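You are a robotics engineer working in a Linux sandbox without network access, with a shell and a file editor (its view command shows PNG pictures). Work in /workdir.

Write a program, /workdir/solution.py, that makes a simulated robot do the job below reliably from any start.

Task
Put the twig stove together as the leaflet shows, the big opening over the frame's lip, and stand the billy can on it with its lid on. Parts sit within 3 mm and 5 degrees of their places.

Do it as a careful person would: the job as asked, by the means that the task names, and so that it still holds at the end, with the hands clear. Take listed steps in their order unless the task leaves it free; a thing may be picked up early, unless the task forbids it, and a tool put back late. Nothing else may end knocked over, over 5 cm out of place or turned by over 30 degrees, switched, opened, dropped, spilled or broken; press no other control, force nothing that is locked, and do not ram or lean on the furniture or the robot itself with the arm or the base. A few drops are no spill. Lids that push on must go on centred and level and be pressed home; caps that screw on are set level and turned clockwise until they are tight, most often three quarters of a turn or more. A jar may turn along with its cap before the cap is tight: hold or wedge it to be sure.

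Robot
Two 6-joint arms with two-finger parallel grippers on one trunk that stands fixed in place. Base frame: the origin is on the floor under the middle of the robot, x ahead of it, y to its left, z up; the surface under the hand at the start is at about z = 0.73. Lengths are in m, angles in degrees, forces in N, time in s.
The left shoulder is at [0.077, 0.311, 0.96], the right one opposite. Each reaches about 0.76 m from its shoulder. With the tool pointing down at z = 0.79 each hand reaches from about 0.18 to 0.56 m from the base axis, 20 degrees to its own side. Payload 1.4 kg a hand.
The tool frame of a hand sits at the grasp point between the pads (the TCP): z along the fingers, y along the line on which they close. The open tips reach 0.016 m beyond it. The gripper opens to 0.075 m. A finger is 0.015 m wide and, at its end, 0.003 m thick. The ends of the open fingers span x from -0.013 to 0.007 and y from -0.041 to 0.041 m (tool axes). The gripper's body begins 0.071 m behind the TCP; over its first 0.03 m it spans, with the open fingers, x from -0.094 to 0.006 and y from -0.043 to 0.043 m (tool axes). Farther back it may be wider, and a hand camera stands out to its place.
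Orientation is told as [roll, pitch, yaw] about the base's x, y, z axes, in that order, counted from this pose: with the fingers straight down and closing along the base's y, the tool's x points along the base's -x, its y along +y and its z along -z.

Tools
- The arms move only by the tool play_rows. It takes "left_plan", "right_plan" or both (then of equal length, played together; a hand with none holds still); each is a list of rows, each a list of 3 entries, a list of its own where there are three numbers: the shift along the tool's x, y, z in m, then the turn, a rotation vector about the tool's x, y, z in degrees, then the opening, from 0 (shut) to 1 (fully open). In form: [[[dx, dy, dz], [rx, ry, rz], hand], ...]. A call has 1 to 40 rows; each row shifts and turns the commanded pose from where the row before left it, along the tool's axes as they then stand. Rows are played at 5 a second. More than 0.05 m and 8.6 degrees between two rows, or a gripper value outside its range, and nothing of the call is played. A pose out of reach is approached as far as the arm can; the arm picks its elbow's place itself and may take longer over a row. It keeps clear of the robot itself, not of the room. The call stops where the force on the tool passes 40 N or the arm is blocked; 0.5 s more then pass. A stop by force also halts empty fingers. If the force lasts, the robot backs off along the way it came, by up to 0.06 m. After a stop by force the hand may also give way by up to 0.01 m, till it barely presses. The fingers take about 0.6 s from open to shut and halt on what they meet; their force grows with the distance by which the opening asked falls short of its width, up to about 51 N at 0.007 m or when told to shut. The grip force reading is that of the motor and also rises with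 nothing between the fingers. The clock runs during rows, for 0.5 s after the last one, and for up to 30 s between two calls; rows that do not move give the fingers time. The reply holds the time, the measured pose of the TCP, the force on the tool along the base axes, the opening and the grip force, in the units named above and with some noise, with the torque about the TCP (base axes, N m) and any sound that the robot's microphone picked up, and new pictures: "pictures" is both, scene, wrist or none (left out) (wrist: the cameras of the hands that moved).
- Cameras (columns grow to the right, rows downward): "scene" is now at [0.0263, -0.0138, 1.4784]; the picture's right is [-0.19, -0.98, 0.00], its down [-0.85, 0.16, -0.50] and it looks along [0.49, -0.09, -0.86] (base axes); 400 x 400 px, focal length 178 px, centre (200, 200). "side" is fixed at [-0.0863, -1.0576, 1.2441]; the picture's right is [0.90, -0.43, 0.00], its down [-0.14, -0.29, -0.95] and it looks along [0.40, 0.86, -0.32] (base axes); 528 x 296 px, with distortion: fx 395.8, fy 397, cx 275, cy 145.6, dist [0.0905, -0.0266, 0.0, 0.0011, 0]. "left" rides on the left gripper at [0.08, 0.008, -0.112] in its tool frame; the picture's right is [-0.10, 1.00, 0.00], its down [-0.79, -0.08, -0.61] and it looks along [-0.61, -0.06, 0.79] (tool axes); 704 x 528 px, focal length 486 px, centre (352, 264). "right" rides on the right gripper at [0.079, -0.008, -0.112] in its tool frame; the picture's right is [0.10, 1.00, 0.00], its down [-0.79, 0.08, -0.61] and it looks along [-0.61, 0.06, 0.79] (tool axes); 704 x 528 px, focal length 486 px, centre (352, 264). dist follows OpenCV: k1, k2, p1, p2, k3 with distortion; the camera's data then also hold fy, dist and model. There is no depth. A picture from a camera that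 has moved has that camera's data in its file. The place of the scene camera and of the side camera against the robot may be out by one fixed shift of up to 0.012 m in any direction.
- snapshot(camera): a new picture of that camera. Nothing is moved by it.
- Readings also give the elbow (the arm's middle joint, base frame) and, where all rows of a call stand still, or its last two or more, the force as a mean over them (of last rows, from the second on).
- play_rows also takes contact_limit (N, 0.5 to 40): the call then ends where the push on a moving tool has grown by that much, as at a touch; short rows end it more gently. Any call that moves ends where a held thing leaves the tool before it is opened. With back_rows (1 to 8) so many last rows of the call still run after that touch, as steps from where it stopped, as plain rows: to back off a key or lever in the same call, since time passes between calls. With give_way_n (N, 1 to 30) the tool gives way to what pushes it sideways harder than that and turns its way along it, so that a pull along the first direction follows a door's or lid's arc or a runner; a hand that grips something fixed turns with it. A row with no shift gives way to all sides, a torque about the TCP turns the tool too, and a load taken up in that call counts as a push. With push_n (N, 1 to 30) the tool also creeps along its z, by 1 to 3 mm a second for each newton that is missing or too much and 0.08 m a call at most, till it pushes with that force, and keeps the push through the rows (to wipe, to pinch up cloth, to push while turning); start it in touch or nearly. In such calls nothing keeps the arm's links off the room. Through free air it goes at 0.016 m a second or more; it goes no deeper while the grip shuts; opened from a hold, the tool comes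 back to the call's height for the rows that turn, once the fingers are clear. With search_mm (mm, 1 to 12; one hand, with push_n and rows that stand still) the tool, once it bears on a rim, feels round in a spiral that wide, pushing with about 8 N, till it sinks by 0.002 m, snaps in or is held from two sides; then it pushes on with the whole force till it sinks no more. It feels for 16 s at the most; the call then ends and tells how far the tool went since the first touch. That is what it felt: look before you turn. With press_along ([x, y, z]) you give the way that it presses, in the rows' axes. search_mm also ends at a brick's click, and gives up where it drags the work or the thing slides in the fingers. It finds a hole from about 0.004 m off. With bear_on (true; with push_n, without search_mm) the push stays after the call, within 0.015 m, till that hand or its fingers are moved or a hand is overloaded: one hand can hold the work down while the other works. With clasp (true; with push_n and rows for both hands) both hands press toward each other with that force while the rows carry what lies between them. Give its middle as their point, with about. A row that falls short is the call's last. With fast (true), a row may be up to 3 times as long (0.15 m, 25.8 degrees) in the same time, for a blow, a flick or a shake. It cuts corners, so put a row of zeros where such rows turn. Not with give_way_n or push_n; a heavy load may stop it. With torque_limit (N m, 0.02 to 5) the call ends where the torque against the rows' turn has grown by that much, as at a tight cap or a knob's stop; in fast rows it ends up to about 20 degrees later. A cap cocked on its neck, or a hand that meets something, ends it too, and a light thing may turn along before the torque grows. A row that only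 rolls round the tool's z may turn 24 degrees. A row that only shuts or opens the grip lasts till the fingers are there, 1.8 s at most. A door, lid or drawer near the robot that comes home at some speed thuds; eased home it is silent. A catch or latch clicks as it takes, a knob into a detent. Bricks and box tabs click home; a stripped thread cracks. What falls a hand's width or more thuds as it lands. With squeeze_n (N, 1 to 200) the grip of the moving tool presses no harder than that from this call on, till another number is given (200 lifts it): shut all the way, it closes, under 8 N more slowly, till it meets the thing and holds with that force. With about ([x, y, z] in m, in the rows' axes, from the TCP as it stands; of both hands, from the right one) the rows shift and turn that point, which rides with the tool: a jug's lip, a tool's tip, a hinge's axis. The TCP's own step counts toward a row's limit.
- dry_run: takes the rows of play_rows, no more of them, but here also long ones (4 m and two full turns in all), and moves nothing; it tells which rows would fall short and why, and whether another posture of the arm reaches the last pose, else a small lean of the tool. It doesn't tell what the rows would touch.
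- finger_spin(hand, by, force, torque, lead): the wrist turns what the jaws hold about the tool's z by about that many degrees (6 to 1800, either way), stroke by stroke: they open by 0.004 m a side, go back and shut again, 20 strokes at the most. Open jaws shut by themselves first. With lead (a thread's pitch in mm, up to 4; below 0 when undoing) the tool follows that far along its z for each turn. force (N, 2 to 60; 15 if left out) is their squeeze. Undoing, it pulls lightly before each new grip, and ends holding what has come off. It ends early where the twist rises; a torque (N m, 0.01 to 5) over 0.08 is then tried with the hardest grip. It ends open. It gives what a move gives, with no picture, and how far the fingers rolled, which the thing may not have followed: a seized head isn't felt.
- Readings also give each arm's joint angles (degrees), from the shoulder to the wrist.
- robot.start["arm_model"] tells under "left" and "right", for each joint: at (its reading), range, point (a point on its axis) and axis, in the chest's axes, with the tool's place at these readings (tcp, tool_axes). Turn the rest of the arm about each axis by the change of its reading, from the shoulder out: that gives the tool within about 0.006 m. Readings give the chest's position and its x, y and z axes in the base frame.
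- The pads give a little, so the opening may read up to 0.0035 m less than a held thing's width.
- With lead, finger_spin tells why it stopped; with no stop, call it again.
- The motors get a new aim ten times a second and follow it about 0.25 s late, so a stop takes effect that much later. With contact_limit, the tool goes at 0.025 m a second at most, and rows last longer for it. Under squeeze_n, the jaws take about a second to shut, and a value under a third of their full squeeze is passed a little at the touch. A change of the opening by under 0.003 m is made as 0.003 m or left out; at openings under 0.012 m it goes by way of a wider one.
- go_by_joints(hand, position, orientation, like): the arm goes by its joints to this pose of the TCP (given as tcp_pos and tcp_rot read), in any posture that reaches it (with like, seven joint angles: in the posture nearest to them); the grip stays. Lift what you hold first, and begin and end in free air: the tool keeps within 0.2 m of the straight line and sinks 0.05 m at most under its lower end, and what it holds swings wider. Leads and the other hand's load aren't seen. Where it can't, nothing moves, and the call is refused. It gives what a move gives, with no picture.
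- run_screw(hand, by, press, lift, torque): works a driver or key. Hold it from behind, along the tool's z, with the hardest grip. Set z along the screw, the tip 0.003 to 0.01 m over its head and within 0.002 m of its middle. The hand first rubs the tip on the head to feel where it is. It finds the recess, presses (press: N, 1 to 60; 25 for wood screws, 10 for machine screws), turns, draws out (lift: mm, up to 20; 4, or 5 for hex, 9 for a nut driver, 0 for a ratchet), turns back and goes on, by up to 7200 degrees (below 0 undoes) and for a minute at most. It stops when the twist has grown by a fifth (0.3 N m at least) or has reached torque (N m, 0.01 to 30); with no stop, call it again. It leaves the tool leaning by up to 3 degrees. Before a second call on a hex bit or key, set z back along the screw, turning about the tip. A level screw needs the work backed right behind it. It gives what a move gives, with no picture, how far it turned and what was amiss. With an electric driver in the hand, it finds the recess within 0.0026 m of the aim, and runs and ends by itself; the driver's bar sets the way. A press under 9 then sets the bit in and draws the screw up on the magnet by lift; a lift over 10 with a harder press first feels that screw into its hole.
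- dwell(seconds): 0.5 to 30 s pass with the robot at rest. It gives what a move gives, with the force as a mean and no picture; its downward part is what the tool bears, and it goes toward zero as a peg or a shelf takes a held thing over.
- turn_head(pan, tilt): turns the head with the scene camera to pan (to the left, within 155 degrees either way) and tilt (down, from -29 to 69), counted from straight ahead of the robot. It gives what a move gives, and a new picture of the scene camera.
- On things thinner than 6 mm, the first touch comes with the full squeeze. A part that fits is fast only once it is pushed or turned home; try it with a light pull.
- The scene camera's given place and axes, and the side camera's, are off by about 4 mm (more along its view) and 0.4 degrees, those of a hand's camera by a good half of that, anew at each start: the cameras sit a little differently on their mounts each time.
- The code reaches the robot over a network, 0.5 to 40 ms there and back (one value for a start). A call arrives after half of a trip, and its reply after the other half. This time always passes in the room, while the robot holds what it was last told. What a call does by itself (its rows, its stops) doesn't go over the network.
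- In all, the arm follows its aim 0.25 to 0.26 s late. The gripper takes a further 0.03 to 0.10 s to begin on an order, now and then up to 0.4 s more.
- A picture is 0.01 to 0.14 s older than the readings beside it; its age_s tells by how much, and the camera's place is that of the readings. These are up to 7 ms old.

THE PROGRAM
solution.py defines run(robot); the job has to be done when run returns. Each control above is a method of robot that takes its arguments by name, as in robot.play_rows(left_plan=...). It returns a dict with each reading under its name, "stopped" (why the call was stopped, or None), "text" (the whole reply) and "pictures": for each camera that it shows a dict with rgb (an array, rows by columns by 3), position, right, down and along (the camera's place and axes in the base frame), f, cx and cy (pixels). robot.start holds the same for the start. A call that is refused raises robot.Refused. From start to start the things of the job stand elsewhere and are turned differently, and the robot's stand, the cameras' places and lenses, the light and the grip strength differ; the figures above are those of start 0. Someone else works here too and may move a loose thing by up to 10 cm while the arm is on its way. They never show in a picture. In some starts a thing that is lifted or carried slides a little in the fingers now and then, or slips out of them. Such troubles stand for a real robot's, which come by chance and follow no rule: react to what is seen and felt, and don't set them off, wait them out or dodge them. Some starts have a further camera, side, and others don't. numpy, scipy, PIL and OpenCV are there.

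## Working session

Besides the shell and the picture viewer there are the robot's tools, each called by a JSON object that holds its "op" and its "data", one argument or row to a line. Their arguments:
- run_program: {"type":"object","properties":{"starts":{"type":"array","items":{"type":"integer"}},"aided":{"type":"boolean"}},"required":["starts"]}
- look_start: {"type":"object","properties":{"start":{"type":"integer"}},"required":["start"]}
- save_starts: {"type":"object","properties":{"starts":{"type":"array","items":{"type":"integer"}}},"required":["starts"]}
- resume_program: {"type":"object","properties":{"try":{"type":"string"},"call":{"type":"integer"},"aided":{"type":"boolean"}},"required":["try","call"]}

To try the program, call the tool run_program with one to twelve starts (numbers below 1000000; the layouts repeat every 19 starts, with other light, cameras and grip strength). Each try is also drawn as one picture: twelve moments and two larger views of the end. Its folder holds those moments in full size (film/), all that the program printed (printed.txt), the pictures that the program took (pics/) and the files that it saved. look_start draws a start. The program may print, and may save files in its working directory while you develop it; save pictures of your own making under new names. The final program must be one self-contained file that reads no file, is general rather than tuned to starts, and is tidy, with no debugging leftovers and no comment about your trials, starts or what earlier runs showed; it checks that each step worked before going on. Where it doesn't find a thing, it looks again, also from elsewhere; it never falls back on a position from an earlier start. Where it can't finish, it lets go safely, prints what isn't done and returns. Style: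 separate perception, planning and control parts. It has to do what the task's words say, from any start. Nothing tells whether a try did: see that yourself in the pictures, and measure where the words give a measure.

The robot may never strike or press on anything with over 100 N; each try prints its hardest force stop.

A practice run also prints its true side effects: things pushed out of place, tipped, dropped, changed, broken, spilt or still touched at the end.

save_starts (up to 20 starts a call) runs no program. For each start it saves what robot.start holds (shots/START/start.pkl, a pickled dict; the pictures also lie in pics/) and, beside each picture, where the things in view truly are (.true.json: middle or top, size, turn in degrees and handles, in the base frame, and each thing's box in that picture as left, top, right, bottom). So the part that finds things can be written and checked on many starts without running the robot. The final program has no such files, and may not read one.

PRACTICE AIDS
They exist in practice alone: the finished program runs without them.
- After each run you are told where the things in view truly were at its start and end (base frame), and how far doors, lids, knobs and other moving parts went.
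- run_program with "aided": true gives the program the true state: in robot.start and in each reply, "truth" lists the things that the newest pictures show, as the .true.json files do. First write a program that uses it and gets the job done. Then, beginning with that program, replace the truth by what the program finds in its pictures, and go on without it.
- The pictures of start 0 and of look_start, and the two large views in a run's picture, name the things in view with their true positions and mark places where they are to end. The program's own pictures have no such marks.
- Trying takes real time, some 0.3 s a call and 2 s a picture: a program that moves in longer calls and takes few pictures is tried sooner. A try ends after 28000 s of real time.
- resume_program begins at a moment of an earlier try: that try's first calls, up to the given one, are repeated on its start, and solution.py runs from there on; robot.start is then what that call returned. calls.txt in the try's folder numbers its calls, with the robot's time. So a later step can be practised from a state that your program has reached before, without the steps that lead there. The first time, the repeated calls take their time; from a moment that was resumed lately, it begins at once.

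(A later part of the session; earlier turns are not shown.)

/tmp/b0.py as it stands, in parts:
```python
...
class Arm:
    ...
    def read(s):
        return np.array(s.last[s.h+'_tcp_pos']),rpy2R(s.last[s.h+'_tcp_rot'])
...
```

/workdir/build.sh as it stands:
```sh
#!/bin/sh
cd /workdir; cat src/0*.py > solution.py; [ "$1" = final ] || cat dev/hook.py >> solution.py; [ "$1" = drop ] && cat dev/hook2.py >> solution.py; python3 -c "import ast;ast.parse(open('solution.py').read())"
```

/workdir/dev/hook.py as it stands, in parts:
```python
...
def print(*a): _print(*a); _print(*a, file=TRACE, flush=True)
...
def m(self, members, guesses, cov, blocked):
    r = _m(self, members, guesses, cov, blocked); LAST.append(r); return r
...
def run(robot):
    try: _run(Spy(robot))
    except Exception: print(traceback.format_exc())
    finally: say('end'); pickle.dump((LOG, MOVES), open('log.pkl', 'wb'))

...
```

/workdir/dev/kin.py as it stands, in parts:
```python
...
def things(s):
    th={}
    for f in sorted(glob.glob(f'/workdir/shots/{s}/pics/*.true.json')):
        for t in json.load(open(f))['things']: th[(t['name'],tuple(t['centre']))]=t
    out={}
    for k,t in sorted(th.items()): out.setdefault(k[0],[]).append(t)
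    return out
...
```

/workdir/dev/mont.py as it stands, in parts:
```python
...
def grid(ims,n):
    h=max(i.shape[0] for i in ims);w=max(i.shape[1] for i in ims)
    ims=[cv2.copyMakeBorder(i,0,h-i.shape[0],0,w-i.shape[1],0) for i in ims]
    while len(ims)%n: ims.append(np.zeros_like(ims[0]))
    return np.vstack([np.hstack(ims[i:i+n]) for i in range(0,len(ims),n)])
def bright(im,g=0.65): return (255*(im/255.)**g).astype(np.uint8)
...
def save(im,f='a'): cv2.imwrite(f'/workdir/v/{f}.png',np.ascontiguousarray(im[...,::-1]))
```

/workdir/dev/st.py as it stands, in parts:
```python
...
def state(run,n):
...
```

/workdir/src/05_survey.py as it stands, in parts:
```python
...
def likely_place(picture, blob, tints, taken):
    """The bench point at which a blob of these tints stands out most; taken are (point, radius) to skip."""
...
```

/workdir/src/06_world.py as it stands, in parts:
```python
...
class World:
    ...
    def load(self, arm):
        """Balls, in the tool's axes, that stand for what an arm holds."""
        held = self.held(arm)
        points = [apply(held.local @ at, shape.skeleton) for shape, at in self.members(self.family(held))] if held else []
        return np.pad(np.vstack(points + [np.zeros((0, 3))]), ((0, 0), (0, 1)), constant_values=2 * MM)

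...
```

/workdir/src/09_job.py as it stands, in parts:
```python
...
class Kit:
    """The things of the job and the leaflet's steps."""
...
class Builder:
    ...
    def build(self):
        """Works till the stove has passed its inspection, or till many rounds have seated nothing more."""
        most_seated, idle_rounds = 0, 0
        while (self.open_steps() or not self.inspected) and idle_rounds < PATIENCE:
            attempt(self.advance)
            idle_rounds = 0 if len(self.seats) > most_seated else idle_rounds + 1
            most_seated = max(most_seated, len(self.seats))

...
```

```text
truly, at the end (base frame, m): stove frame middle [0.561, -0.004, 0.78], turned 62.0 degrees; fire grate middle [0.546, 0.005, 0.761], turned -117.0 degrees; feed plate middle [0.379, 0.176, 0.786], turned -82.0 degrees; vent plate middle [0.499, 0.028, 0.792], turned -118.0 degrees; vent plate middle [0.459, 0.097, 0.745], turned -82.0 degrees; vent plate middle [0.569, 0.05, 0.792], turned -27.0 degrees; pot bar middle [0.386, -0.017, 0.747], turned -91.0 degrees; pot bar middle [0.428, -0.021, 0.747], turned -91.0 degrees; billy can middle [0.505, -0.258, 0.764], turned -92.0 degrees; billy lid middle [0.375, -0.319, 0.745], turned 33.0 degrees; flower head middle [0.357, 0.41, 0.738], turned -95.0 degrees; flower head middle [0.42, 0.41, 0.738], turned -86.0 degrees; flower head middle [0.42, 0.475, 0.738], turned 93.0 degrees; flower head middle [0.483, 0.41, 0.738], turned 93.0 degrees; flower head middle [0.483, 0.475, 0.738], turned -95.0 degrees; cell tray middle [0.405, 0.615, 0.739], turned -92.0 degrees
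Traceback (most recent call last):
  File "solution.py", line 2429, in run
    try: _run(Spy(robot))
         ~~~~^^^^^^^^^^^^
  File "solution.py", line 2297, in run
    builder.build()
    ~~~~~~~~~~~~~^^
  File "solution.py", line 2277, in build
    attempt(self.advance)
    ~~~~~~~^^^^^^^^^^^^^^
  File "solution.py", line 2087, in attempt
    action(*arguments)
    ~~~~~~^^^^^^^^^^^^
  File "solution.py", line 2435, in adv
    try: _adv(self)
         ~~~~^^^^^^
  File "solution.py", line 2271, in advance
    self.work_on(self.open_steps())
    ~~~~~~~~~~~~^^^^^^^^^^^^^^^^^^^
  File "solution.py", line 2237, in work_on
    self.fitter.place(move.arm, move.part, step, move.seat)
    ~~~~~~~~~~~~~~~~~^^^^^^^^^^^^^^^^^^^^^^^^^^^^^^^^^^^^^^
  File "solution.py", line 2321, in g
    r = f(self, *a, **k)
  File "solution.py", line 2036, in place
    way_down = self.pilot.hover(arm, base.pose @ seat @ inverse(part.local), step.fitting.depth + HOVER, 0.0)
  File "solution.py", line 2321, in g
    r = f(self, *a, **k)
  File "solution.py", line 1727, in hover
    self.travel(arm, joints[0 if slack[0] > 3 else 1 if slack[1] > 3 else 2], opening)
    ~~~~~~~~~~~^^^^^^^^^^^^^^^^^^^^^^^^^^^^^^^^^^^^^^^^^^^^^^^^^^^^^^^^^^^^^^^^^^^^^^^
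  File "solution.py", line 1717, in travel
    if not self.try_route(arm, goal, opening):
           ~~~~~~~~~~~~~~^^^^^^^^^^^^^^^^^^^^
  File "solution.py", line 1707, in try_route
    self.drives[arm].travel(route)
    ~~~~~~~~~~~~~~~~~~~~~~~^^^^^^^
  File "solution.py", line 1593, in travel
    self.follow(path, pace)
    ~~~~~~~~~~~^^^^^^^^^^^^
  File "solution.py", line 2409, in f
    _f(self, path, pace, touching); MOVES.append(dict(b, q1=self.arm.read, c1=backward(self.arm.side, self.command)[0], pic=NPIC[0], reply=REPLY[0]))
    ~~^^^^^^^^^^^^^^^^^^^^^^^^^^^^
  File "solution.py", line 1583, in follow
    self._play(rows + [np.zeros(6)])
    ~~~~~~~~~~^^^^^^^^^^^^^^^^^^^^^^
  File "solution.py", line 2497, in pl
    if CFG.get('look'): look_round(BUILDER[0], self)
                        ~~~~~~~~~~^^^^^^^^^^^^^^^^^^
  File "solution.py", line 2514, in look_round
    raise SystemError('done')
SystemError: done

start 106: the program ran to its end; ended at 612 s after 310 calls; force stops 0; side effects: none; picture: runs/022_start106/film.png
truly, at the start (base frame, m): stove frame middle [0.496, -0.041, 0.78], turned -81.0 degrees; fire grate middle [0.408, -0.24, 0.749], turned 116.0 degrees; feed plate middle [0.4, 0.176, 0.786], turned -105.0 degrees; vent plate middle [0.449, 0.164, 0.786], turned -105.0 degrees; vent plate middle [0.497, 0.151, 0.786], turned -105.0 degrees; vent plate middle [0.545, 0.138, 0.786], turned -105.0 degrees; pot bar middle [0.289, -0.013, 0.747], turned -78.0 degrees; pot bar middle [0.33, -0.004, 0.747], turned -78.0 degrees; billy can middle [0.545, -0.239, 0.764], turned -84.0 degrees; billy lid middle [0.377, -0.385, 0.745], turned 169.0 degrees; flower head middle [0.307, 0.425, 0.738], turned -86.0 degrees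; flower head middle [0.37, 0.425, 0.738], turned 93.0 degrees; flower head middle [0.307, 0.36, 0.738], turned -95.0 degrees; cell tray middle [0.355, 0.565, 0.739], turned -92.0 degrees; flower head middle [0.37, 0.36, 0.738], turned -86.0 degrees; bar rest middle [0.309, -0.009, 0.738], turned -78.0 degrees
truly, at the end (base frame, m): stove frame middle [0.473, -0.037, 0.78], turned -58.0 degrees; fire grate middle [0.488, -0.028, 0.761], turned 122.0 degrees; feed plate middle [0.439, 0.13, 0.753], turned -114.0 degrees; vent plate middle [0.532, 0.0, 0.792], turned 122.0 degrees; vent plate middle [0.46, 0.017, 0.792], turned 32.0 degrees; vent plate middle [0.515, -0.071, 0.792], turned -148.0 degrees; pot bar middle [0.289, -0.013, 0.747], turned -78.0 degrees; pot bar middle [0.33, -0.004, 0.747], turned -78.0 degrees; billy can middle [0.459, -0.269, 0.764], turned -86.0 degrees; billy lid middle [0.377, -0.385, 0.745], turned 169.0 degrees; flower head middle [0.307, 0.425, 0.738], turned -86.0 degrees; flower head middle [0.307, 0.36, 0.738], turned -95.0 degrees; flower head middle [0.37, 0.425, 0.738], turned 93.0 degrees; flower head middle [0.37, 0.36, 0.738], turned -86.0 degrees; cell tray middle [0.355, 0.565, 0.739], turned -92.0 degrees; flower head middle [0.433, 0.36, 0.738], turned 93.0 degrees
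Traceback (most recent call last):
  File "solution.py", line 2429, in run
    try: _run(Spy(robot))
         ~~~~^^^^^^^^^^^^
  File "solution.py", line 2297, in run
    builder.build()
    ~~~~~~~~~~~~~^^
  File "solution.py", line 2277, in build
    attempt(self.advance)
    ~~~~~~~^^^^^^^^^^^^^^
  File "solution.py", line 2087, in attempt
    action(*arguments)
    ~~~~~~^^^^^^^^^^^^
  File "solution.py", line 2435, in adv
    try: _adv(self)
         ~~~~^^^^^^
  File "solution.py", line 2271, in advance
    self.work_on(self.open_steps())
    ~~~~~~~~~~~~^^^^^^^^^^^^^^^^^^^
  File "solution.py", line 2237, in work_on
    self.fitter.place(move.arm, move.part, step, move.seat)
    ~~~~~~~~~~~~~~~~~^^^^^^^^^^^^^^^^^^^^^^^^^^^^^^^^^^^^^^
  File "solution.py", line 2321, in g
    r = f(self, *a, **k)
  File "solution.py", line 2036, in place
    way_down = self.pilot.hover(arm, base.pose @ seat @ inverse(part.local), step.fitting.depth + HOVER, 0.0)
  File "solution.py", line 2321, in g
    r = f(self, *a, **k)
  File "solution.py", line 1727, in hover
    self.travel(arm, joints[0 if slack[0] > 3 else 1 if slack[1] > 3 else 2], opening)
    ~~~~~~~~~~~^^^^^^^^^^^^^^^^^^^^^^^^^^^^^^^^^^^^^^^^^^^^^^^^^^^^^^^^^^^^^^^^^^^^^^^
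  File "solution.py", line 1717, in travel
    if not self.try_route(arm, goal, opening):
           ~~~~~~~~~~~~~~^^^^^^^^^^^^^^^^^^^^
  File "solution.py", line 1707, in try_route
    self.drives[arm].travel(route)
    ~~~~~~~~~~~~~~~~~~~~~~~^^^^^^^
  File "solution.py", line 1593, in travel
    self.follow(path, pace)
    ~~~~~~~~~~~^^^^^^^^^^^^
  File "solution.py", line 2409, in f
    _f(self, path, pace, touching); MOVES.append(dict(b, q1=self.arm.read, c1=backward(self.arm.side, self.command)[0], pic=NPIC[0], reply=REPLY[0]))
    ~~^^^^^^^^^^^^^^^^^^^^^^^^^^^^
  File "solution.py", line 1583, in follow
    self._play(rows + [np.zeros(6)])
    ~~~~~~~~~~^^^^^^^^^^^^^^^^^^^^^^
  File "solution.py", line 2497, in pl
    if CFG.get('look'): look_round(BUILDER[0], self)
                        ~~~~~~~~~~^^^^^^^^^^^^^^^^^^
  File "solution.py", line 2514, in look_round
    raise SystemError('done')
SystemError: done

start 107: the program ran to its end; ended at 405 s after 211 calls; force stops 0; side effects: none; picture: runs/022_start107/film.png
truly, at the start (base frame, m): stove frame middle [0.544, -0.051, 0.78], turned -72.0 degrees; fire grate middle [0.354, -0.134, 0.749], turned 152.0 degrees; feed plate middle [0.44, 0.14, 0.786], turned -64.0 degrees; vent plate middle [0.485, 0.162, 0.786], turned -64.0 degrees; vent plate middle [0.531, 0.184, 0.786], turned -64.0 degrees; vent plate middle [0.576, 0.205, 0.786], turned -64.0 degrees; pot bar middle [0.298, 0.09, 0.747], turned -103.0 degrees; pot bar middle [0.338, 0.081, 0.747], turned -103.0 degrees; billy can middle [0.523, -0.274, 0.764], turned -79.0 degrees; billy lid middle [0.37, -0.295, 0.745], turned 128.0 degrees; bar rest middle [0.318, 0.086, 0.738], turned -103.0 degrees; plate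 holder middle [0.51, 0.174, 0.741], turned -64.0 degrees; flower head middle [0.37, 0.41, 0.738], turned -86.0 degrees; flower head middle [0.307, 0.41, 0.738], turned -95.0 degrees; drier end middle [0.542, 0.392, 0.828], turned -90.0 degrees; flower head middle [0.433, 0.41, 0.738], turned 93.0 degrees
truly, at the end (base frame, m): stove frame middle [0.499, -0.011, 0.78], turned -72.0 degrees; fire grate middle [0.516, -0.006, 0.761], turned 108.0 degrees; feed plate middle [0.44, 0.099, 0.751], turned -24.0 degrees; vent plate middle [0.532, -0.055, 0.792], turned 18.0 degrees; vent plate middle [0.566, 0.01, 0.792], turned -72.0 degrees; vent plate middle [0.5, 0.043, 0.792], turned 18.0 degrees; pot bar middle [0.298, 0.09, 0.747], turned -103.0 degrees; pot bar middle [0.338, 0.081, 0.747], turned -103.0 degrees; billy can middle [0.523, -0.274, 0.764], turned -79.0 degrees; billy lid middle [0.37, -0.295, 0.745], turned 128.0 degrees; flower head middle [0.307, 0.41, 0.738], turned -95.0 degrees; flower head middle [0.307, 0.475, 0.738], turned -86.0 degrees; flower head middle [0.37, 0.41, 0.738], turned -86.0 degrees; flower head middle [0.37, 0.475, 0.738], turned 93.0 degrees; flower head middle [0.433, 0.41, 0.738], turned 93.0 degrees; flower head middle [0.433, 0.475, 0.738], turned -95.0 degrees
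Setback: the frame is not where it was.
Traceback (most recent call last):
  File "solution.py", line 2429, in run
    try: _run(Spy(robot))
         ~~~~^^^^^^^^^^^^
  File "solution.py", line 2297, in run
    builder.build()
    ~~~~~~~~~~~~~^^
  File "solution.py", line 2277, in build
    attempt(self.advance)
    ~~~~~~~^^^^^^^^^^^^^^
  File "solution.py", line 2087, in attempt
    action(*arguments)
    ~~~~~~^^^^^^^^^^^^
  File "solution.py", line 2435, in adv
    try: _adv(self)
         ~~~~^^^^^^
  File "solution.py", line 2271, in advance
    self.work_on(self.open_steps())
    ~~~~~~~~~~~~^^^^^^^^^^^^^^^^^^^
  File "solution.py", line 2237, in work_on
    self.fitter.place(move.arm, move.part, step, move.seat)
    ~~~~~~~~~~~~~~~~~^^^^^^^^^^^^^^^^^^^^^^^^^^^^^^^^^^^^^^
  File "solution.py", line 2321, in g
    r = f(self, *a, **k)
  File "solution.py", line 2036, in place
    way_down = self.pilot.hover(arm, base.pose @ seat @ inverse(part.local), step.fitting.depth + HOVER, 0.0)
  File "solution.py", line 2321, in g
    r = f(self, *a, **k)
  File "solution.py", line 1727, in hover
    self.travel(arm, joints[0 if slack[0] > 3 else 1 if slack[1] > 3 else 2], opening)
    ~~~~~~~~~~~^^^^^^^^^^^^^^^^^^^^^^^^^^^^^^^^^^^^^^^^^^^^^^^^^^^^^^^^^^^^^^^^^^^^^^^
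  File "solution.py", line 1717, in travel
    if not self.try_route(arm, goal, opening):
           ~~~~~~~~~~~~~~^^^^^^^^^^^^^^^^^^^^
  File "solution.py", line 1707, in try_route
    self.drives[arm].travel(route)
    ~~~~~~~~~~~~~~~~~~~~~~~^^^^^^^
  File "solution.py", line 1593, in travel
    self.follow(path, pace)
    ~~~~~~~~~~~^^^^^^^^^^^^
  File "solution.py", line 2409, in f
    _f(self, path, pace, touching); MOVES.append(dict(b, q1=self.arm.read, c1=backward(self.arm.side, self.command)[0], pic=NPIC[0], reply=REPLY[0]))
    ~~^^^^^^^^^^^^^^^^^^^^^^^^^^^^
  File "solution.py", line 1583, in follow
    self._play(rows + [np.zeros(6)])
    ~~~~~~~~~~^^^^^^^^^^^^^^^^^^^^^^
  File "solution.py", line 2497, in pl
    if CFG.get('look'): look_round(BUILDER[0], self)
                        ~~~~~~~~~~^^^^^^^^^^^^^^^^^^
  File "solution.py", line 2514, in look_round
    raise SystemError('done')
SystemError: done

start 108: the program ran to its end; ended at 1634 s after 759 calls; force stops 0; side effects: none; picture: runs/022_start108/film.png
truly, at the start (base frame, m): stove frame middle [0.519, -0.082, 0.78], turned -97.0 degrees; fire grate middle [0.395, -0.232, 0.749], turned 79.0 degrees; feed plate middle [0.399, 0.199, 0.786], turned -125.0 degrees; vent plate middle [0.44, 0.171, 0.786], turned -125.0 degrees; vent plate middle [0.481, 0.142, 0.786], turned -125.0 degrees; vent plate middle [0.522, 0.114, 0.786], turned -125.0 degrees; pot bar middle [0.353, -0.058, 0.747], turned -84.0 degrees; pot bar middle [0.395, -0.053, 0.747], turned -84.0 degrees; billy can middle [0.571, -0.268, 0.764], turned -1.0 degrees; billy lid middle [0.408, -0.371, 0.745], turned -146.0 degrees; bar rest middle [0.374, -0.056, 0.738], turned -84.0 degrees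; flower head middle [0.357, 0.425, 0.738], turned -86.0 degrees; flower head middle [0.357, 0.36, 0.738], turned -95.0 degrees; flower head middle [0.42, 0.425, 0.738], turned 93.0 degrees; flower head middle [0.42, 0.36, 0.738], turned -86.0 degrees; cell tray middle [0.405, 0.565, 0.739], turned -92.0 degrees
truly, at the end (base frame, m): stove frame middle [0.519, -0.082, 0.78], turned -97.0 degrees; fire grate middle [0.395, -0.232, 0.749], turned 79.0 degrees; feed plate middle [0.399, 0.199, 0.786], turned -125.0 degrees; vent plate middle [0.44, 0.171, 0.786], turned -125.0 degrees; vent plate middle [0.481, 0.142, 0.786], turned -125.0 degrees; vent plate middle [0.522, 0.114, 0.786], turned -125.0 degrees; pot bar middle [0.353, -0.058, 0.747], turned -84.0 degrees; pot bar middle [0.395, -0.053, 0.747], turned -84.0 degrees; billy can middle [0.571, -0.268, 0.764], turned -1.0 degrees; billy lid middle [0.408, -0.371, 0.745], turned -146.0 degrees; flower head middle [0.357, 0.425, 0.738], turned -86.0 degrees; flower head middle [0.357, 0.36, 0.738], turned -95.0 degrees; flower head middle [0.42, 0.425, 0.738], turned 93.0 degrees; flower head middle [0.42, 0.36, 0.738], turned -86.0 degrees; cell tray middle [0.405, 0.565, 0.739], turned -92.0 degrees; flower head middle [0.483, 0.36, 0.738], turned 93.0 degrees
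Setback: the lid is nowhere to be seen.
Setback: the lid is nowhere to be seen.
Setback: the lid is nowhere to be seen.
Setback: the lid is nowhere to be seen.
Setback: the lid is nowhere to be seen.
Setback: the lid is nowhere to be seen.
Setback: the lid is nowhere to be seen.
Setback: the lid is nowhere to be seen.
Setback: the billy can is nowhere to be seen.
Setback: the lid is nowhere to be seen.
Setback: the lid is nowhere to be seen.
Setback: the billy can is nowhere to be seen.
Setback: the lid is nowhere to be seen.
Setback: the billy can is nowhere to be seen.
Setback: the billy can is nowhere to be seen.
Setback: the lid is nowhere to be seen.
Not done; not in place: grate, vent plate, vent plate, vent plate, feed plate, pot bar, pot bar, billy can, lid.

start 109: the program ran to its end; ended at 496 s after 261 calls; force stops 0; side effects: none; picture: runs/022_start109/film.png
truly, at the start (base frame, m): stove frame middle [0.499, -0.038, 0.78], turned -87.0 degrees; fire grate middle [0.324, -0.148, 0.749], turned 137.0 degrees; feed plate middle [0.465, 0.185, 0.786], turned -67.0 degrees; vent plate middle [0.512, 0.204, 0.786], turned -67.0 degrees; vent plate middle [0.558, 0.223, 0.786], turned -67.0 degrees; vent plate middle [0.604, 0.242, 0.786], turned -67.0 degrees; pot bar middle [0.315, 0.027, 0.747], turned -86.0 degrees; pot bar middle [0.357, 0.03, 0.747], turned -86.0 degrees; billy can middle [0.519, -0.189, 0.764], turned -154.0 degrees; billy lid middle [0.342, -0.303, 0.745], turned -123.0 degrees; flower head middle [0.307, 0.475, 0.738], turned -86.0 degrees; flower head middle [0.307, 0.41, 0.738], turned -95.0 degrees; flower head middle [0.37, 0.475, 0.738], turned 93.0 degrees; flower head middle [0.37, 0.41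, 0.738], turned -86.0 degrees; flower head middle [0.433, 0.475, 0.738], turned -95.0 degrees; cell tray middle [0.355, 0.615, 0.739], turned -92.0 degrees
truly, at the end (base frame, m): stove frame middle [0.47, -0.004, 0.78], turned -75.0 degrees; fire grate middle [0.488, 0.001, 0.761], turned 105.0 degrees; feed plate middle [0.437, -0.012, 0.792], turned -75.0 degrees; vent plate middle [0.501, -0.049, 0.792], turned 15.0 degrees; vent plate middle [0.538, 0.015, 0.792], turned -75.0 degrees; vent plate middle [0.474, 0.052, 0.792], turned 15.0 degrees; pot bar middle [0.314, 0.027, 0.747], turned -86.0 degrees; pot bar middle [0.354, 0.028, 0.747], turned -87.0 degrees; billy can middle [0.519, -0.189, 0.764], turned -154.0 degrees; billy lid middle [0.342, -0.303, 0.745], turned -123.0 degrees; flower head middle [0.307, 0.41, 0.738], turned -95.0 degrees; flower head middle [0.307, 0.475, 0.738], turned -86.0 degrees; flower head middle [0.37, 0.41, 0.738], turned -86.0 degrees; flower head middle [0.37, 0.475, 0.738], turned 93.0 degrees; flower head middle [0.433, 0.41, 0.738], turned 93.0 degrees; flower head middle [0.433, 0.475, 0.738], turned -95.0 degrees
Traceback (most recent call last):
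  File "solution.py", line 2429, in run
    try: _run(Spy(robot))
         ~~~~^^^^^^^^^^^^
  File "solution.py", line 2297, in run
    builder.build()
    ~~~~~~~~~~~~~^^
  File "solution.py", line 2277, in build
    attempt(self.advance)
    ~~~~~~~^^^^^^^^^^^^^^
  File "solution.py", line 2087, in attempt
    action(*arguments)
    ~~~~~~^^^^^^^^^^^^
  File "solution.py", line 2435, in adv
    try: _adv(self)
         ~~~~^^^^^^
  File "solution.py", line 2271, in advance
    self.work_on(self.open_steps())
    ~~~~~~~~~~~~^^^^^^^^^^^^^^^^^^^
  File "solution.py", line 2237, in work_on
    self.fitter.place(move.arm, move.part, step, move.seat)
    ~~~~~~~~~~~~~~~~~^^^^^^^^^^^^^^^^^^^^^^^^^^^^^^^^^^^^^^
  File "solution.py", line 2321, in g
    r = f(self, *a, **k)
  File "solution.py", line 2036, in place
    way_down = self.pilot.hover(arm, base.pose @ seat @ inverse(part.local), step.fitting.depth + HOVER, 0.0)
  File "solution.py", line 2321, in g
    r = f(self, *a, **k)
  File "solution.py", line 1727, in hover
    self.travel(arm, joints[0 if slack[0] > 3 else 1 if slack[1] > 3 else 2], opening)
    ~~~~~~~~~~~^^^^^^^^^^^^^^^^^^^^^^^^^^^^^^^^^^^^^^^^^^^^^^^^^^^^^^^^^^^^^^^^^^^^^^^
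  File "solution.py", line 1717, in travel
    if not self.try_route(arm, goal, opening):
           ~~~~~~~~~~~~~~^^^^^^^^^^^^^^^^^^^^
  File "solution.py", line 1707, in try_route
    self.drives[arm].travel(route)
    ~~~~~~~~~~~~~~~~~~~~~~~^^^^^^^
  File "solution.py", line 1593, in travel
    self.follow(path, pace)
    ~~~~~~~~~~~^^^^^^^^^^^^
  File "solution.py", line 2409, in f
    _f(self, path, pace, touching); MOVES.append(dict(b, q1=self.arm.read, c1=backward(self.arm.side, self.command)[0], pic=NPIC[0], reply=REPLY[0]))
    ~~^^^^^^^^^^^^^^^^^^^^^^^^^^^^
  File "solution.py", line 1583, in follow
    self._play(rows + [np.zeros(6)])
    ~~~~~~~~~~^^^^^^^^^^^^^^^^^^^^^^
  File "solution.py", line 2497, in pl
    if CFG.get('look'): look_round(BUILDER[0], self)
                        ~~~~~~~~~~^^^^^^^^^^^^^^^^^^
  File "solution.py", line 2514, in look_round
    raise SystemError('done')
SystemError: done

start 110: the program ran to its end; ended at 673 s after 314 calls; force stops 0; side effects: none; picture: runs/022_start110/film.png
truly, at the start (base frame, m): stove frame middle [0.64, -0.028, 0.78], turned -71.0 degrees; fire grate middle [0.543, -0.188, 0.749], turned -83.0 degrees; feed plate middle [0.409, 0.166, 0.786], turned -73.0 degrees; vent plate middle [0.456, 0.181, 0.786], turned -73.0 degrees; vent plate middle [0.504, 0.195, 0.786], turned -73.0 degrees; vent plate middle [0.552, 0.21, 0.786], turned -73.0 degrees; pot bar middle [0.456, 0.008, 0.747], turned -98.0 degrees; pot bar middle [0.497, 0.003, 0.747], turned -98.0 degrees; billy can middle [0.662, -0.198, 0.764], turned -89.0 degrees; billy lid middle [0.397, -0.282, 0.745], turned 20.0 degrees; flower head middle [0.407, 0.475, 0.738], turned -86.0 degrees; flower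 head middle [0.407, 0.41, 0.738], turned -95.0 degrees; bar rest middle [0.476, 0.005, 0.738], turned -98.0 degrees; flower head middle [0.47, 0.475, 0.738], turned 93.0 degrees; flower head middle [0.47, 0.41, 0.738], turned -86.0 degrees; cell tray middle [0.455, 0.615, 0.739], turned -92.0 degrees
truly, at the end (base frame, m): stove frame middle [0.606, 0.038, 0.78], turned 23.0 degrees; fire grate middle [0.6, 0.055, 0.761], turned 22.0 degrees; feed plate middle [0.62, 0.007, 0.792], turned -157.0 degrees; vent plate middle [0.647, 0.075, 0.792], turned -67.0 degrees; vent plate middle [0.579, 0.103, 0.792], turned 23.0 degrees; vent plate middle [0.551, 0.034, 0.792], turned -67.0 degrees; pot bar middle [0.59, 0.078, 0.843], turned 23.0 degrees; pot bar middle [0.491, -0.002, 0.747], turned -98.0 degrees; billy can middle [0.662, -0.198, 0.764], turned -89.0 degrees; billy lid middle [0.397, -0.282, 0.745], turned 20.0 degrees; flower head middle [0.407, 0.41, 0.738], turned -95.0 degrees; flower head middle [0.407, 0.475, 0.738], turned -86.0 degrees; flower head middle [0.47, 0.41, 0.738], turned -86.0 degrees; flower head middle [0.533, 0.475, 0.738], turned -95.0 degrees; cell tray middle [0.455, 0.615, 0.739], turned -92.0 degrees; plate holder middle [0.481, 0.188, 0.741], turned -73.0 degrees
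Traceback (most recent call last):
  File "solution.py", line 2429, in run
    try: _run(Spy(robot))
         ~~~~^^^^^^^^^^^^
  File "solution.py", line 2297, in run
    builder.build()
    ~~~~~~~~~~~~~^^
  File "solution.py", line 2277, in build
    attempt(self.advance)
    ~~~~~~~^^^^^^^^^^^^^^
  File "solution.py", line 2087, in attempt
    action(*arguments)
    ~~~~~~^^^^^^^^^^^^
  File "solution.py", line 2435, in adv
    try: _adv(self)
         ~~~~^^^^^^
  File "solution.py", line 2271, in advance
    self.work_on(self.open_steps())
    ~~~~~~~~~~~~^^^^^^^^^^^^^^^^^^^
  File "solution.py", line 2237, in work_on
    self.fitter.place(move.arm, move.part, step, move.seat)
    ~~~~~~~~~~~~~~~~~^^^^^^^^^^^^^^^^^^^^^^^^^^^^^^^^^^^^^^
  File "solution.py", line 2321, in g
    r = f(self, *a, **k)
  File "solution.py", line 2036, in place
    way_down = self.pilot.hover(arm, base.pose @ seat @ inverse(part.local), step.fitting.depth + HOVER, 0.0)
  File "solution.py", line 2321, in g
    r = f(self, *a, **k)
  File "solution.py", line 1727, in hover
    self.travel(arm, joints[0 if slack[0] > 3 else 1 if slack[1] > 3 else 2], opening)
    ~~~~~~~~~~~^^^^^^^^^^^^^^^^^^^^^^^^^^^^^^^^^^^^^^^^^^^^^^^^^^^^^^^^^^^^^^^^^^^^^^^
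  File "solution.py", line 1717, in travel
    if not self.try_route(arm, goal, opening):
           ~~~~~~~~~~~~~~^^^^^^^^^^^^^^^^^^^^
  File "solution.py", line 1707, in try_route
    self.drives[arm].travel(route)
    ~~~~~~~~~~~~~~~~~~~~~~~^^^^^^^
  File "solution.py", line 1593, in travel
    self.follow(path, pace)
    ~~~~~~~~~~~^^^^^^^^^^^^
  File "solution.py", line 2409, in f
    _f(self, path, pace, touching); MOVES.append(dict(b, q1=self.arm.read, c1=backward(self.arm.side, self.command)[0], pic=NPIC[0], reply=REPLY[0]))
    ~~^^^^^^^^^^^^^^^^^^^^^^^^^^^^
  File "solution.py", line 1583, in follow
    self._play(rows + [np.zeros(6)])
    ~~~~~~~~~~^^^^^^^^^^^^^^^^^^^^^^
  File "solution.py", line 2497, in pl
    if CFG.get('look'): look_round(BUILDER[0], self)
                        ~~~~~~~~~~^^^^^^^^^^^^^^^^^^
  File "solution.py", line 2514, in look_round
    raise SystemError('done')
SystemError: done

start 111: the program ran to its end; ended at 684 s after 339 calls; force stops 0; side effects: none; picture: runs/022_start111/film.png
truly, at the start (base frame, m): stove frame middle [0.648, 0.091, 0.78], turned -84.0 degrees; fire grate middle [0.478, -0.073, 0.749], turned -50.0 degrees; feed plate middle [0.446, 0.271, 0.786], turned -83.0 degrees; vent plate middle [0.495, 0.277, 0.786], turned -83.0 degrees; vent plate middle [0.545, 0.283, 0.786], turned -83.0 degrees; vent plate middle [0.594, 0.289, 0.786], turned -83.0 degrees; pot bar middle [0.414, 0.115, 0.747], turned -102.0 degrees; pot bar middle [0.455, 0.106, 0.747], turned -102.0 degrees; billy can middle [0.671, -0.091, 0.764], turned -136.0 degrees; billy lid middle [0.509, -0.219, 0.745], turned 87.0 degrees; flower head middle [0.407, 0.51, 0.738], turned -95.0 degrees;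 flower head middle [0.407, 0.575, 0.738], turned -86.0 degrees; flower head middle [0.47, 0.51, 0.738], turned -86.0 degrees; flower head middle [0.47, 0.575, 0.738], turned 93.0 degrees; flower head middle [0.533, 0.51, 0.738], turned 93.0 degrees; flower head middle [0.533, 0.575, 0.738], turned -95.0 degrees
truly, at the end (base frame, m): stove frame middle [0.557, 0.014, 0.78], turned 109.0 degrees; fire grate middle [0.54, 0.008, 0.761], turned -70.0 degrees; feed plate middle [0.589, 0.025, 0.792], turned -71.0 degrees; vent plate middle [0.557, -0.04, 0.792], turned 19.0 degrees; vent plate middle [0.491, -0.009, 0.792], turned -71.0 degrees; vent plate middle [0.522, 0.057, 0.792], turned 19.0 degrees; pot bar middle [0.412, 0.064, 0.745], turned -102.0 degrees; pot bar middle [0.562, 0.016, 0.843], turned -71.0 degrees; billy can middle [0.671, -0.091, 0.764], turned -136.0 degrees; billy lid middle [0.509, -0.219, 0.745], turned 87.0 degrees; flower head middle [0.407, 0.51, 0.738], turned -95.0 degrees; flower head middle [0.407, 0.575, 0.738], turned -86.0 degrees; flower head middle [0.47, 0.51, 0.738], turned -86.0 degrees; flower head middle [0.47, 0.575, 0.738], turned 93.0 degrees; flower head middle [0.533, 0.51, 0.738], turned 93.0 degrees; plate holder middle [0.52, 0.268, 0.741], turned -75.0 degrees
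Traceback (most recent call last):
  File "solution.py", line 2429, in run
    try: _run(Spy(robot))
         ~~~~^^^^^^^^^^^^
  File "solution.py", line 2297, in run
    builder.build()
    ~~~~~~~~~~~~~^^
  File "solution.py", line 2277, in build
    attempt(self.advance)
    ~~~~~~~^^^^^^^^^^^^^^
  File "solution.py", line 2087, in attempt
    action(*arguments)
    ~~~~~~^^^^^^^^^^^^
  File "solution.py", line 2435, in adv
    try: _adv(self)
         ~~~~^^^^^^
  File "solution.py", line 2271, in advance
    self.work_on(self.open_steps())
    ~~~~~~~~~~~~^^^^^^^^^^^^^^^^^^^
  File "solution.py", line 2237, in work_on
    self.fitter.place(move.arm, move.part, step, move.seat)
    ~~~~~~~~~~~~~~~~~^^^^^^^^^^^^^^^^^^^^^^^^^^^^^^^^^^^^^^
  File "solution.py", line 2321, in g
    r = f(self, *a, **k)
  File "solution.py", line 2036, in place
    way_down = self.pilot.hover(arm, base.pose @ seat @ inverse(part.local), step.fitting.depth + HOVER, 0.0)
  File "solution.py", line 2321, in g
    r = f(self, *a, **k)
  File "solution.py", line 1727, in hover
    self.travel(arm, joints[0 if slack[0] > 3 else 1 if slack[1] > 3 else 2], opening)
    ~~~~~~~~~~~^^^^^^^^^^^^^^^^^^^^^^^^^^^^^^^^^^^^^^^^^^^^^^^^^^^^^^^^^^^^^^^^^^^^^^^
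  File "solution.py", line 1717, in travel
    if not self.try_route(arm, goal, opening):
           ~~~~~~~~~~~~~~^^^^^^^^^^^^^^^^^^^^
  File "solution.py", line 1707, in try_route
    self.drives[arm].travel(route)
    ~~~~~~~~~~~~~~~~~~~~~~~^^^^^^^
  File "solution.py", line 1593, in travel
    self.follow(path, pace)
    ~~~~~~~~~~~^^^^^^^^^^^^
  File "solution.py", line 2409, in f
    _f(self, path, pace, touching); MOVES.append(dict(b, q1=self.arm.read, c1=backward(self.arm.side, self.command)[0], pic=NPIC[0], reply=REPLY[0]))
    ~~^^^^^^^^^^^^^^^^^^^^^^^^^^^^
  File "solution.py", line 1583, in follow
    self._play(rows + [np.zeros(6)])
    ~~~~~~~~~~^^^^^^^^^^^^^^^^^^^^^^
  File "solution.py", line 2497, in pl
    if CFG.get('look'): look_round(BUILDER[0], self)
                        ~~~~~~~~~~^^^^^^^^^^^^^^^^^^
  File "solution.py", line 2514, in look_round
    raise SystemError('done')
SystemError: done
```

```bash
cd /workdir; sed -i "s/    raise SystemError('done')/    raise StopIteration/" dev/hook2.py; sed -i "s/    except Exception: print(traceback.format_exc())/    except StopIteration: pass\n    except Exception: print(traceback.format_exc()[-900:])/" dev/hook.py
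head -40 runs/022_start108/trace.txt | cut -c1-150; for r in runs/022*; do echo $r $(grep -h "STATE" $r/trace.txt | sed 's/.*call//') $(grep TRUTH $r/trace.txt | python3 -c "
import sys,re
s=sys.stdin.read()
print([x for x in (eval(s[s.index('['):]) if s else []) if x[3]>4])"); done
```

```text
   8  find frame
  20   #1 r search frame:0.84n785 d16.5,97.3
  21   #1 r mark_turn frame:0.89n81 (0.0)
  28   #2 r mark_turn frame:0.87n77 (-0.0)
  28  find lid
  32   #3 r search lid:0.39n168 (0.0)
  36   #4 r search lid:0.45n171 (0.0)
  46   #5 r search lid:0.32n164 (0.0)
  50   #6 r search lid:0.42n171 (0.0)
  59   #7 r search lid:0.32n167 (0.0)
  63   #8 r search lid:0.45n146 (0.0)
  74   #9 r search lid:0.27n134 (0.0)
  78   #10 r search lid:0.48n164 (0.0)
  87   #11 r search lid:0.49n172 (0.0)
  93   #12 r search lid:0.40n164 (0.0)
 102   #13 r search lid:0.51n154 (0.0)
 109   #14 r search lid:0.34n162 (0.0)
Setback: the lid is nowhere to be seen.
 115  find frame
 124   #15 r search frame:0.84n813 d30.3,96.6
 124   #15 r mark_turn frame:0.86n93 (-0.3)
 130   #16 r mark_turn frame:0.80n85 (-0.1)
 130  find lid
 135   #17 r search lid:0.37n157 (0.0)
 138   #18 r search lid:0.44n169 (0.0)
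 148   #19 r search lid:0.34n170 (0.0)
 152   #20 r search lid:0.70n161 d16.7,1.8
 157   #21 r search lid:0.46n171 (0.0)
 166   #22 r search lid:0.41n173 (0.0)
 173   #23 r search lid:0.41n169 (0.0)
 182   #24 r search lid:0.39n152 (0.0)
 185   #25 r search lid:0.46n173 (0.0)
 192   #26 r search lid:0.36n148 (0.0)
 197   #27 r search lid:0.48n171 (0.0)
 204   #28 r search lid:0.45n171 (0.0)
 207   #29 r search lid:0.42n118 (0.0)
Setback: the lid is nowhere to be seen.
 211  find frame
 218   #30 r search frame:0.79n840 d30.5,97.3
 218   #30 r mark_turn frame:0.50n79 (-0.5)
runs/022_start100 106 [('feed plate', [0.462, 0.198, 0.786], -70.0, 5), ('vent plate', [0.509, 0.216, 0.786], -70.0, 5), ('vent plate', [0.557, 0.242, 0.757], -70.0, 86), ('vent plate', [0.61, 0.251, 0.786], -70.0, 5)]
runs/022_start101 142 [('feed plate', [0.476, 0.201, 0.786], -136.0, 5), ('vent plate', [0.51, 0.165, 0.786], -136.0, 5), ('vent plate', [0.528, 0.145, 0.791], -136.0, 34), ('vent plate', [0.58, 0.093, 0.786], -136.0, 5)]
runs/022_start102 128 [('vent plate', [0.527, 0.192, 0.753], -88.0, 90)]
runs/022_start103 144 160 [('vent plate', [0.563, 0.242, 0.745], -106.0, 106)]
runs/022_start104 187 [('feed plate', [0.406, 0.183, 0.786], -82.0, 5), ('vent plate', [0.465, 0.155, 0.753], -81.0, 90)]
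runs/022_start105 168 [('vent plate', [0.459, 0.097, 0.745], -82.0, 90)]
runs/022_start106 296 [('feed plate', [0.439, 0.13, 0.753], -114.0, 90)]
runs/022_start107 196 [('feed plate', [0.44, 0.099, 0.751], -24.0, 103)]
runs/022_start108 []
runs/022_start109 246 [('pot bar', [0.354, 0.028, 0.747], -87.0, 90)]
runs/022_start110 298 [('pot bar', [0.491, -0.002, 0.747], -98.0, 9)]
runs/022_start111 324 [('pot bar', [0.412, 0.064, 0.745], -102.0, 90)]
```

```bash
cd /workdir/dev; cat > w11.py <<'E'
from rb import *
L,M=mont.load('022_start108');R={r['n']:r for r in L if 'n' in r}
head=[x['head'] for x in L if 'head' in x]
im=cv2.resize(head[0]['rgb'],None,fx=2,fy=2)[150:678,48:752].copy()
K=Kit();taken=[]
for t in K.things[:6]:
    fam=[t]+[x for x in K.things if x.parent is t]
    p=likely_place(head[0],t.blob,[m.blob.tint for m in fam],taken);taken.append((p,1.5*t.blob.radius));print(t.name,p)
for n in (3,5,7,9,11,13,17,19,21): print(n,R[n]['poses'][1][1][:2,3],[(x[0],x[1][:2,3]) for x in R[n]['poses'][2:3]])
mont.save(mont.grid([im]+[mont.bright(cv2.imdecode(R[n]['pic']['rgb'],1)) for n in (3,20,21)],2))
E
OMP_NUM_THREADS=1 python3 w11.py
```

```text
frame [ 0.515 -0.095]
lid [ 0.55  -0.275]
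billy can [ 0.41  -0.375]
plate holder [0.465 0.135]
bar rest [ 0.37 -0.06]
grate [ 0.395 -0.24 ]
3 [ 0.55  -0.275] [('billy can', array([ 0.41 , -0.375]))]
5 [ 0.55 -0.28] [('billy can', array([ 0.41 , -0.375]))]
7 [ 0.55 -0.25] [('billy can', array([ 0.41 , -0.375]))]
9 [ 0.52 -0.28] [('billy can', array([ 0.41 , -0.375]))]
11 [ 0.545 -0.31 ] [('billy can', array([ 0.41 , -0.375]))]
13 [ 0.58 -0.28] [('billy can', array([ 0.41 , -0.375]))]
17 [ 0.55  -0.275] [('billy can', array([ 0.41 , -0.375]))]
19 [ 0.55 -0.28] [('billy can', array([ 0.41 , -0.375]))]
21 [ 0.561 -0.271] [('billy can', array([ 0.41 , -0.375]))]
```

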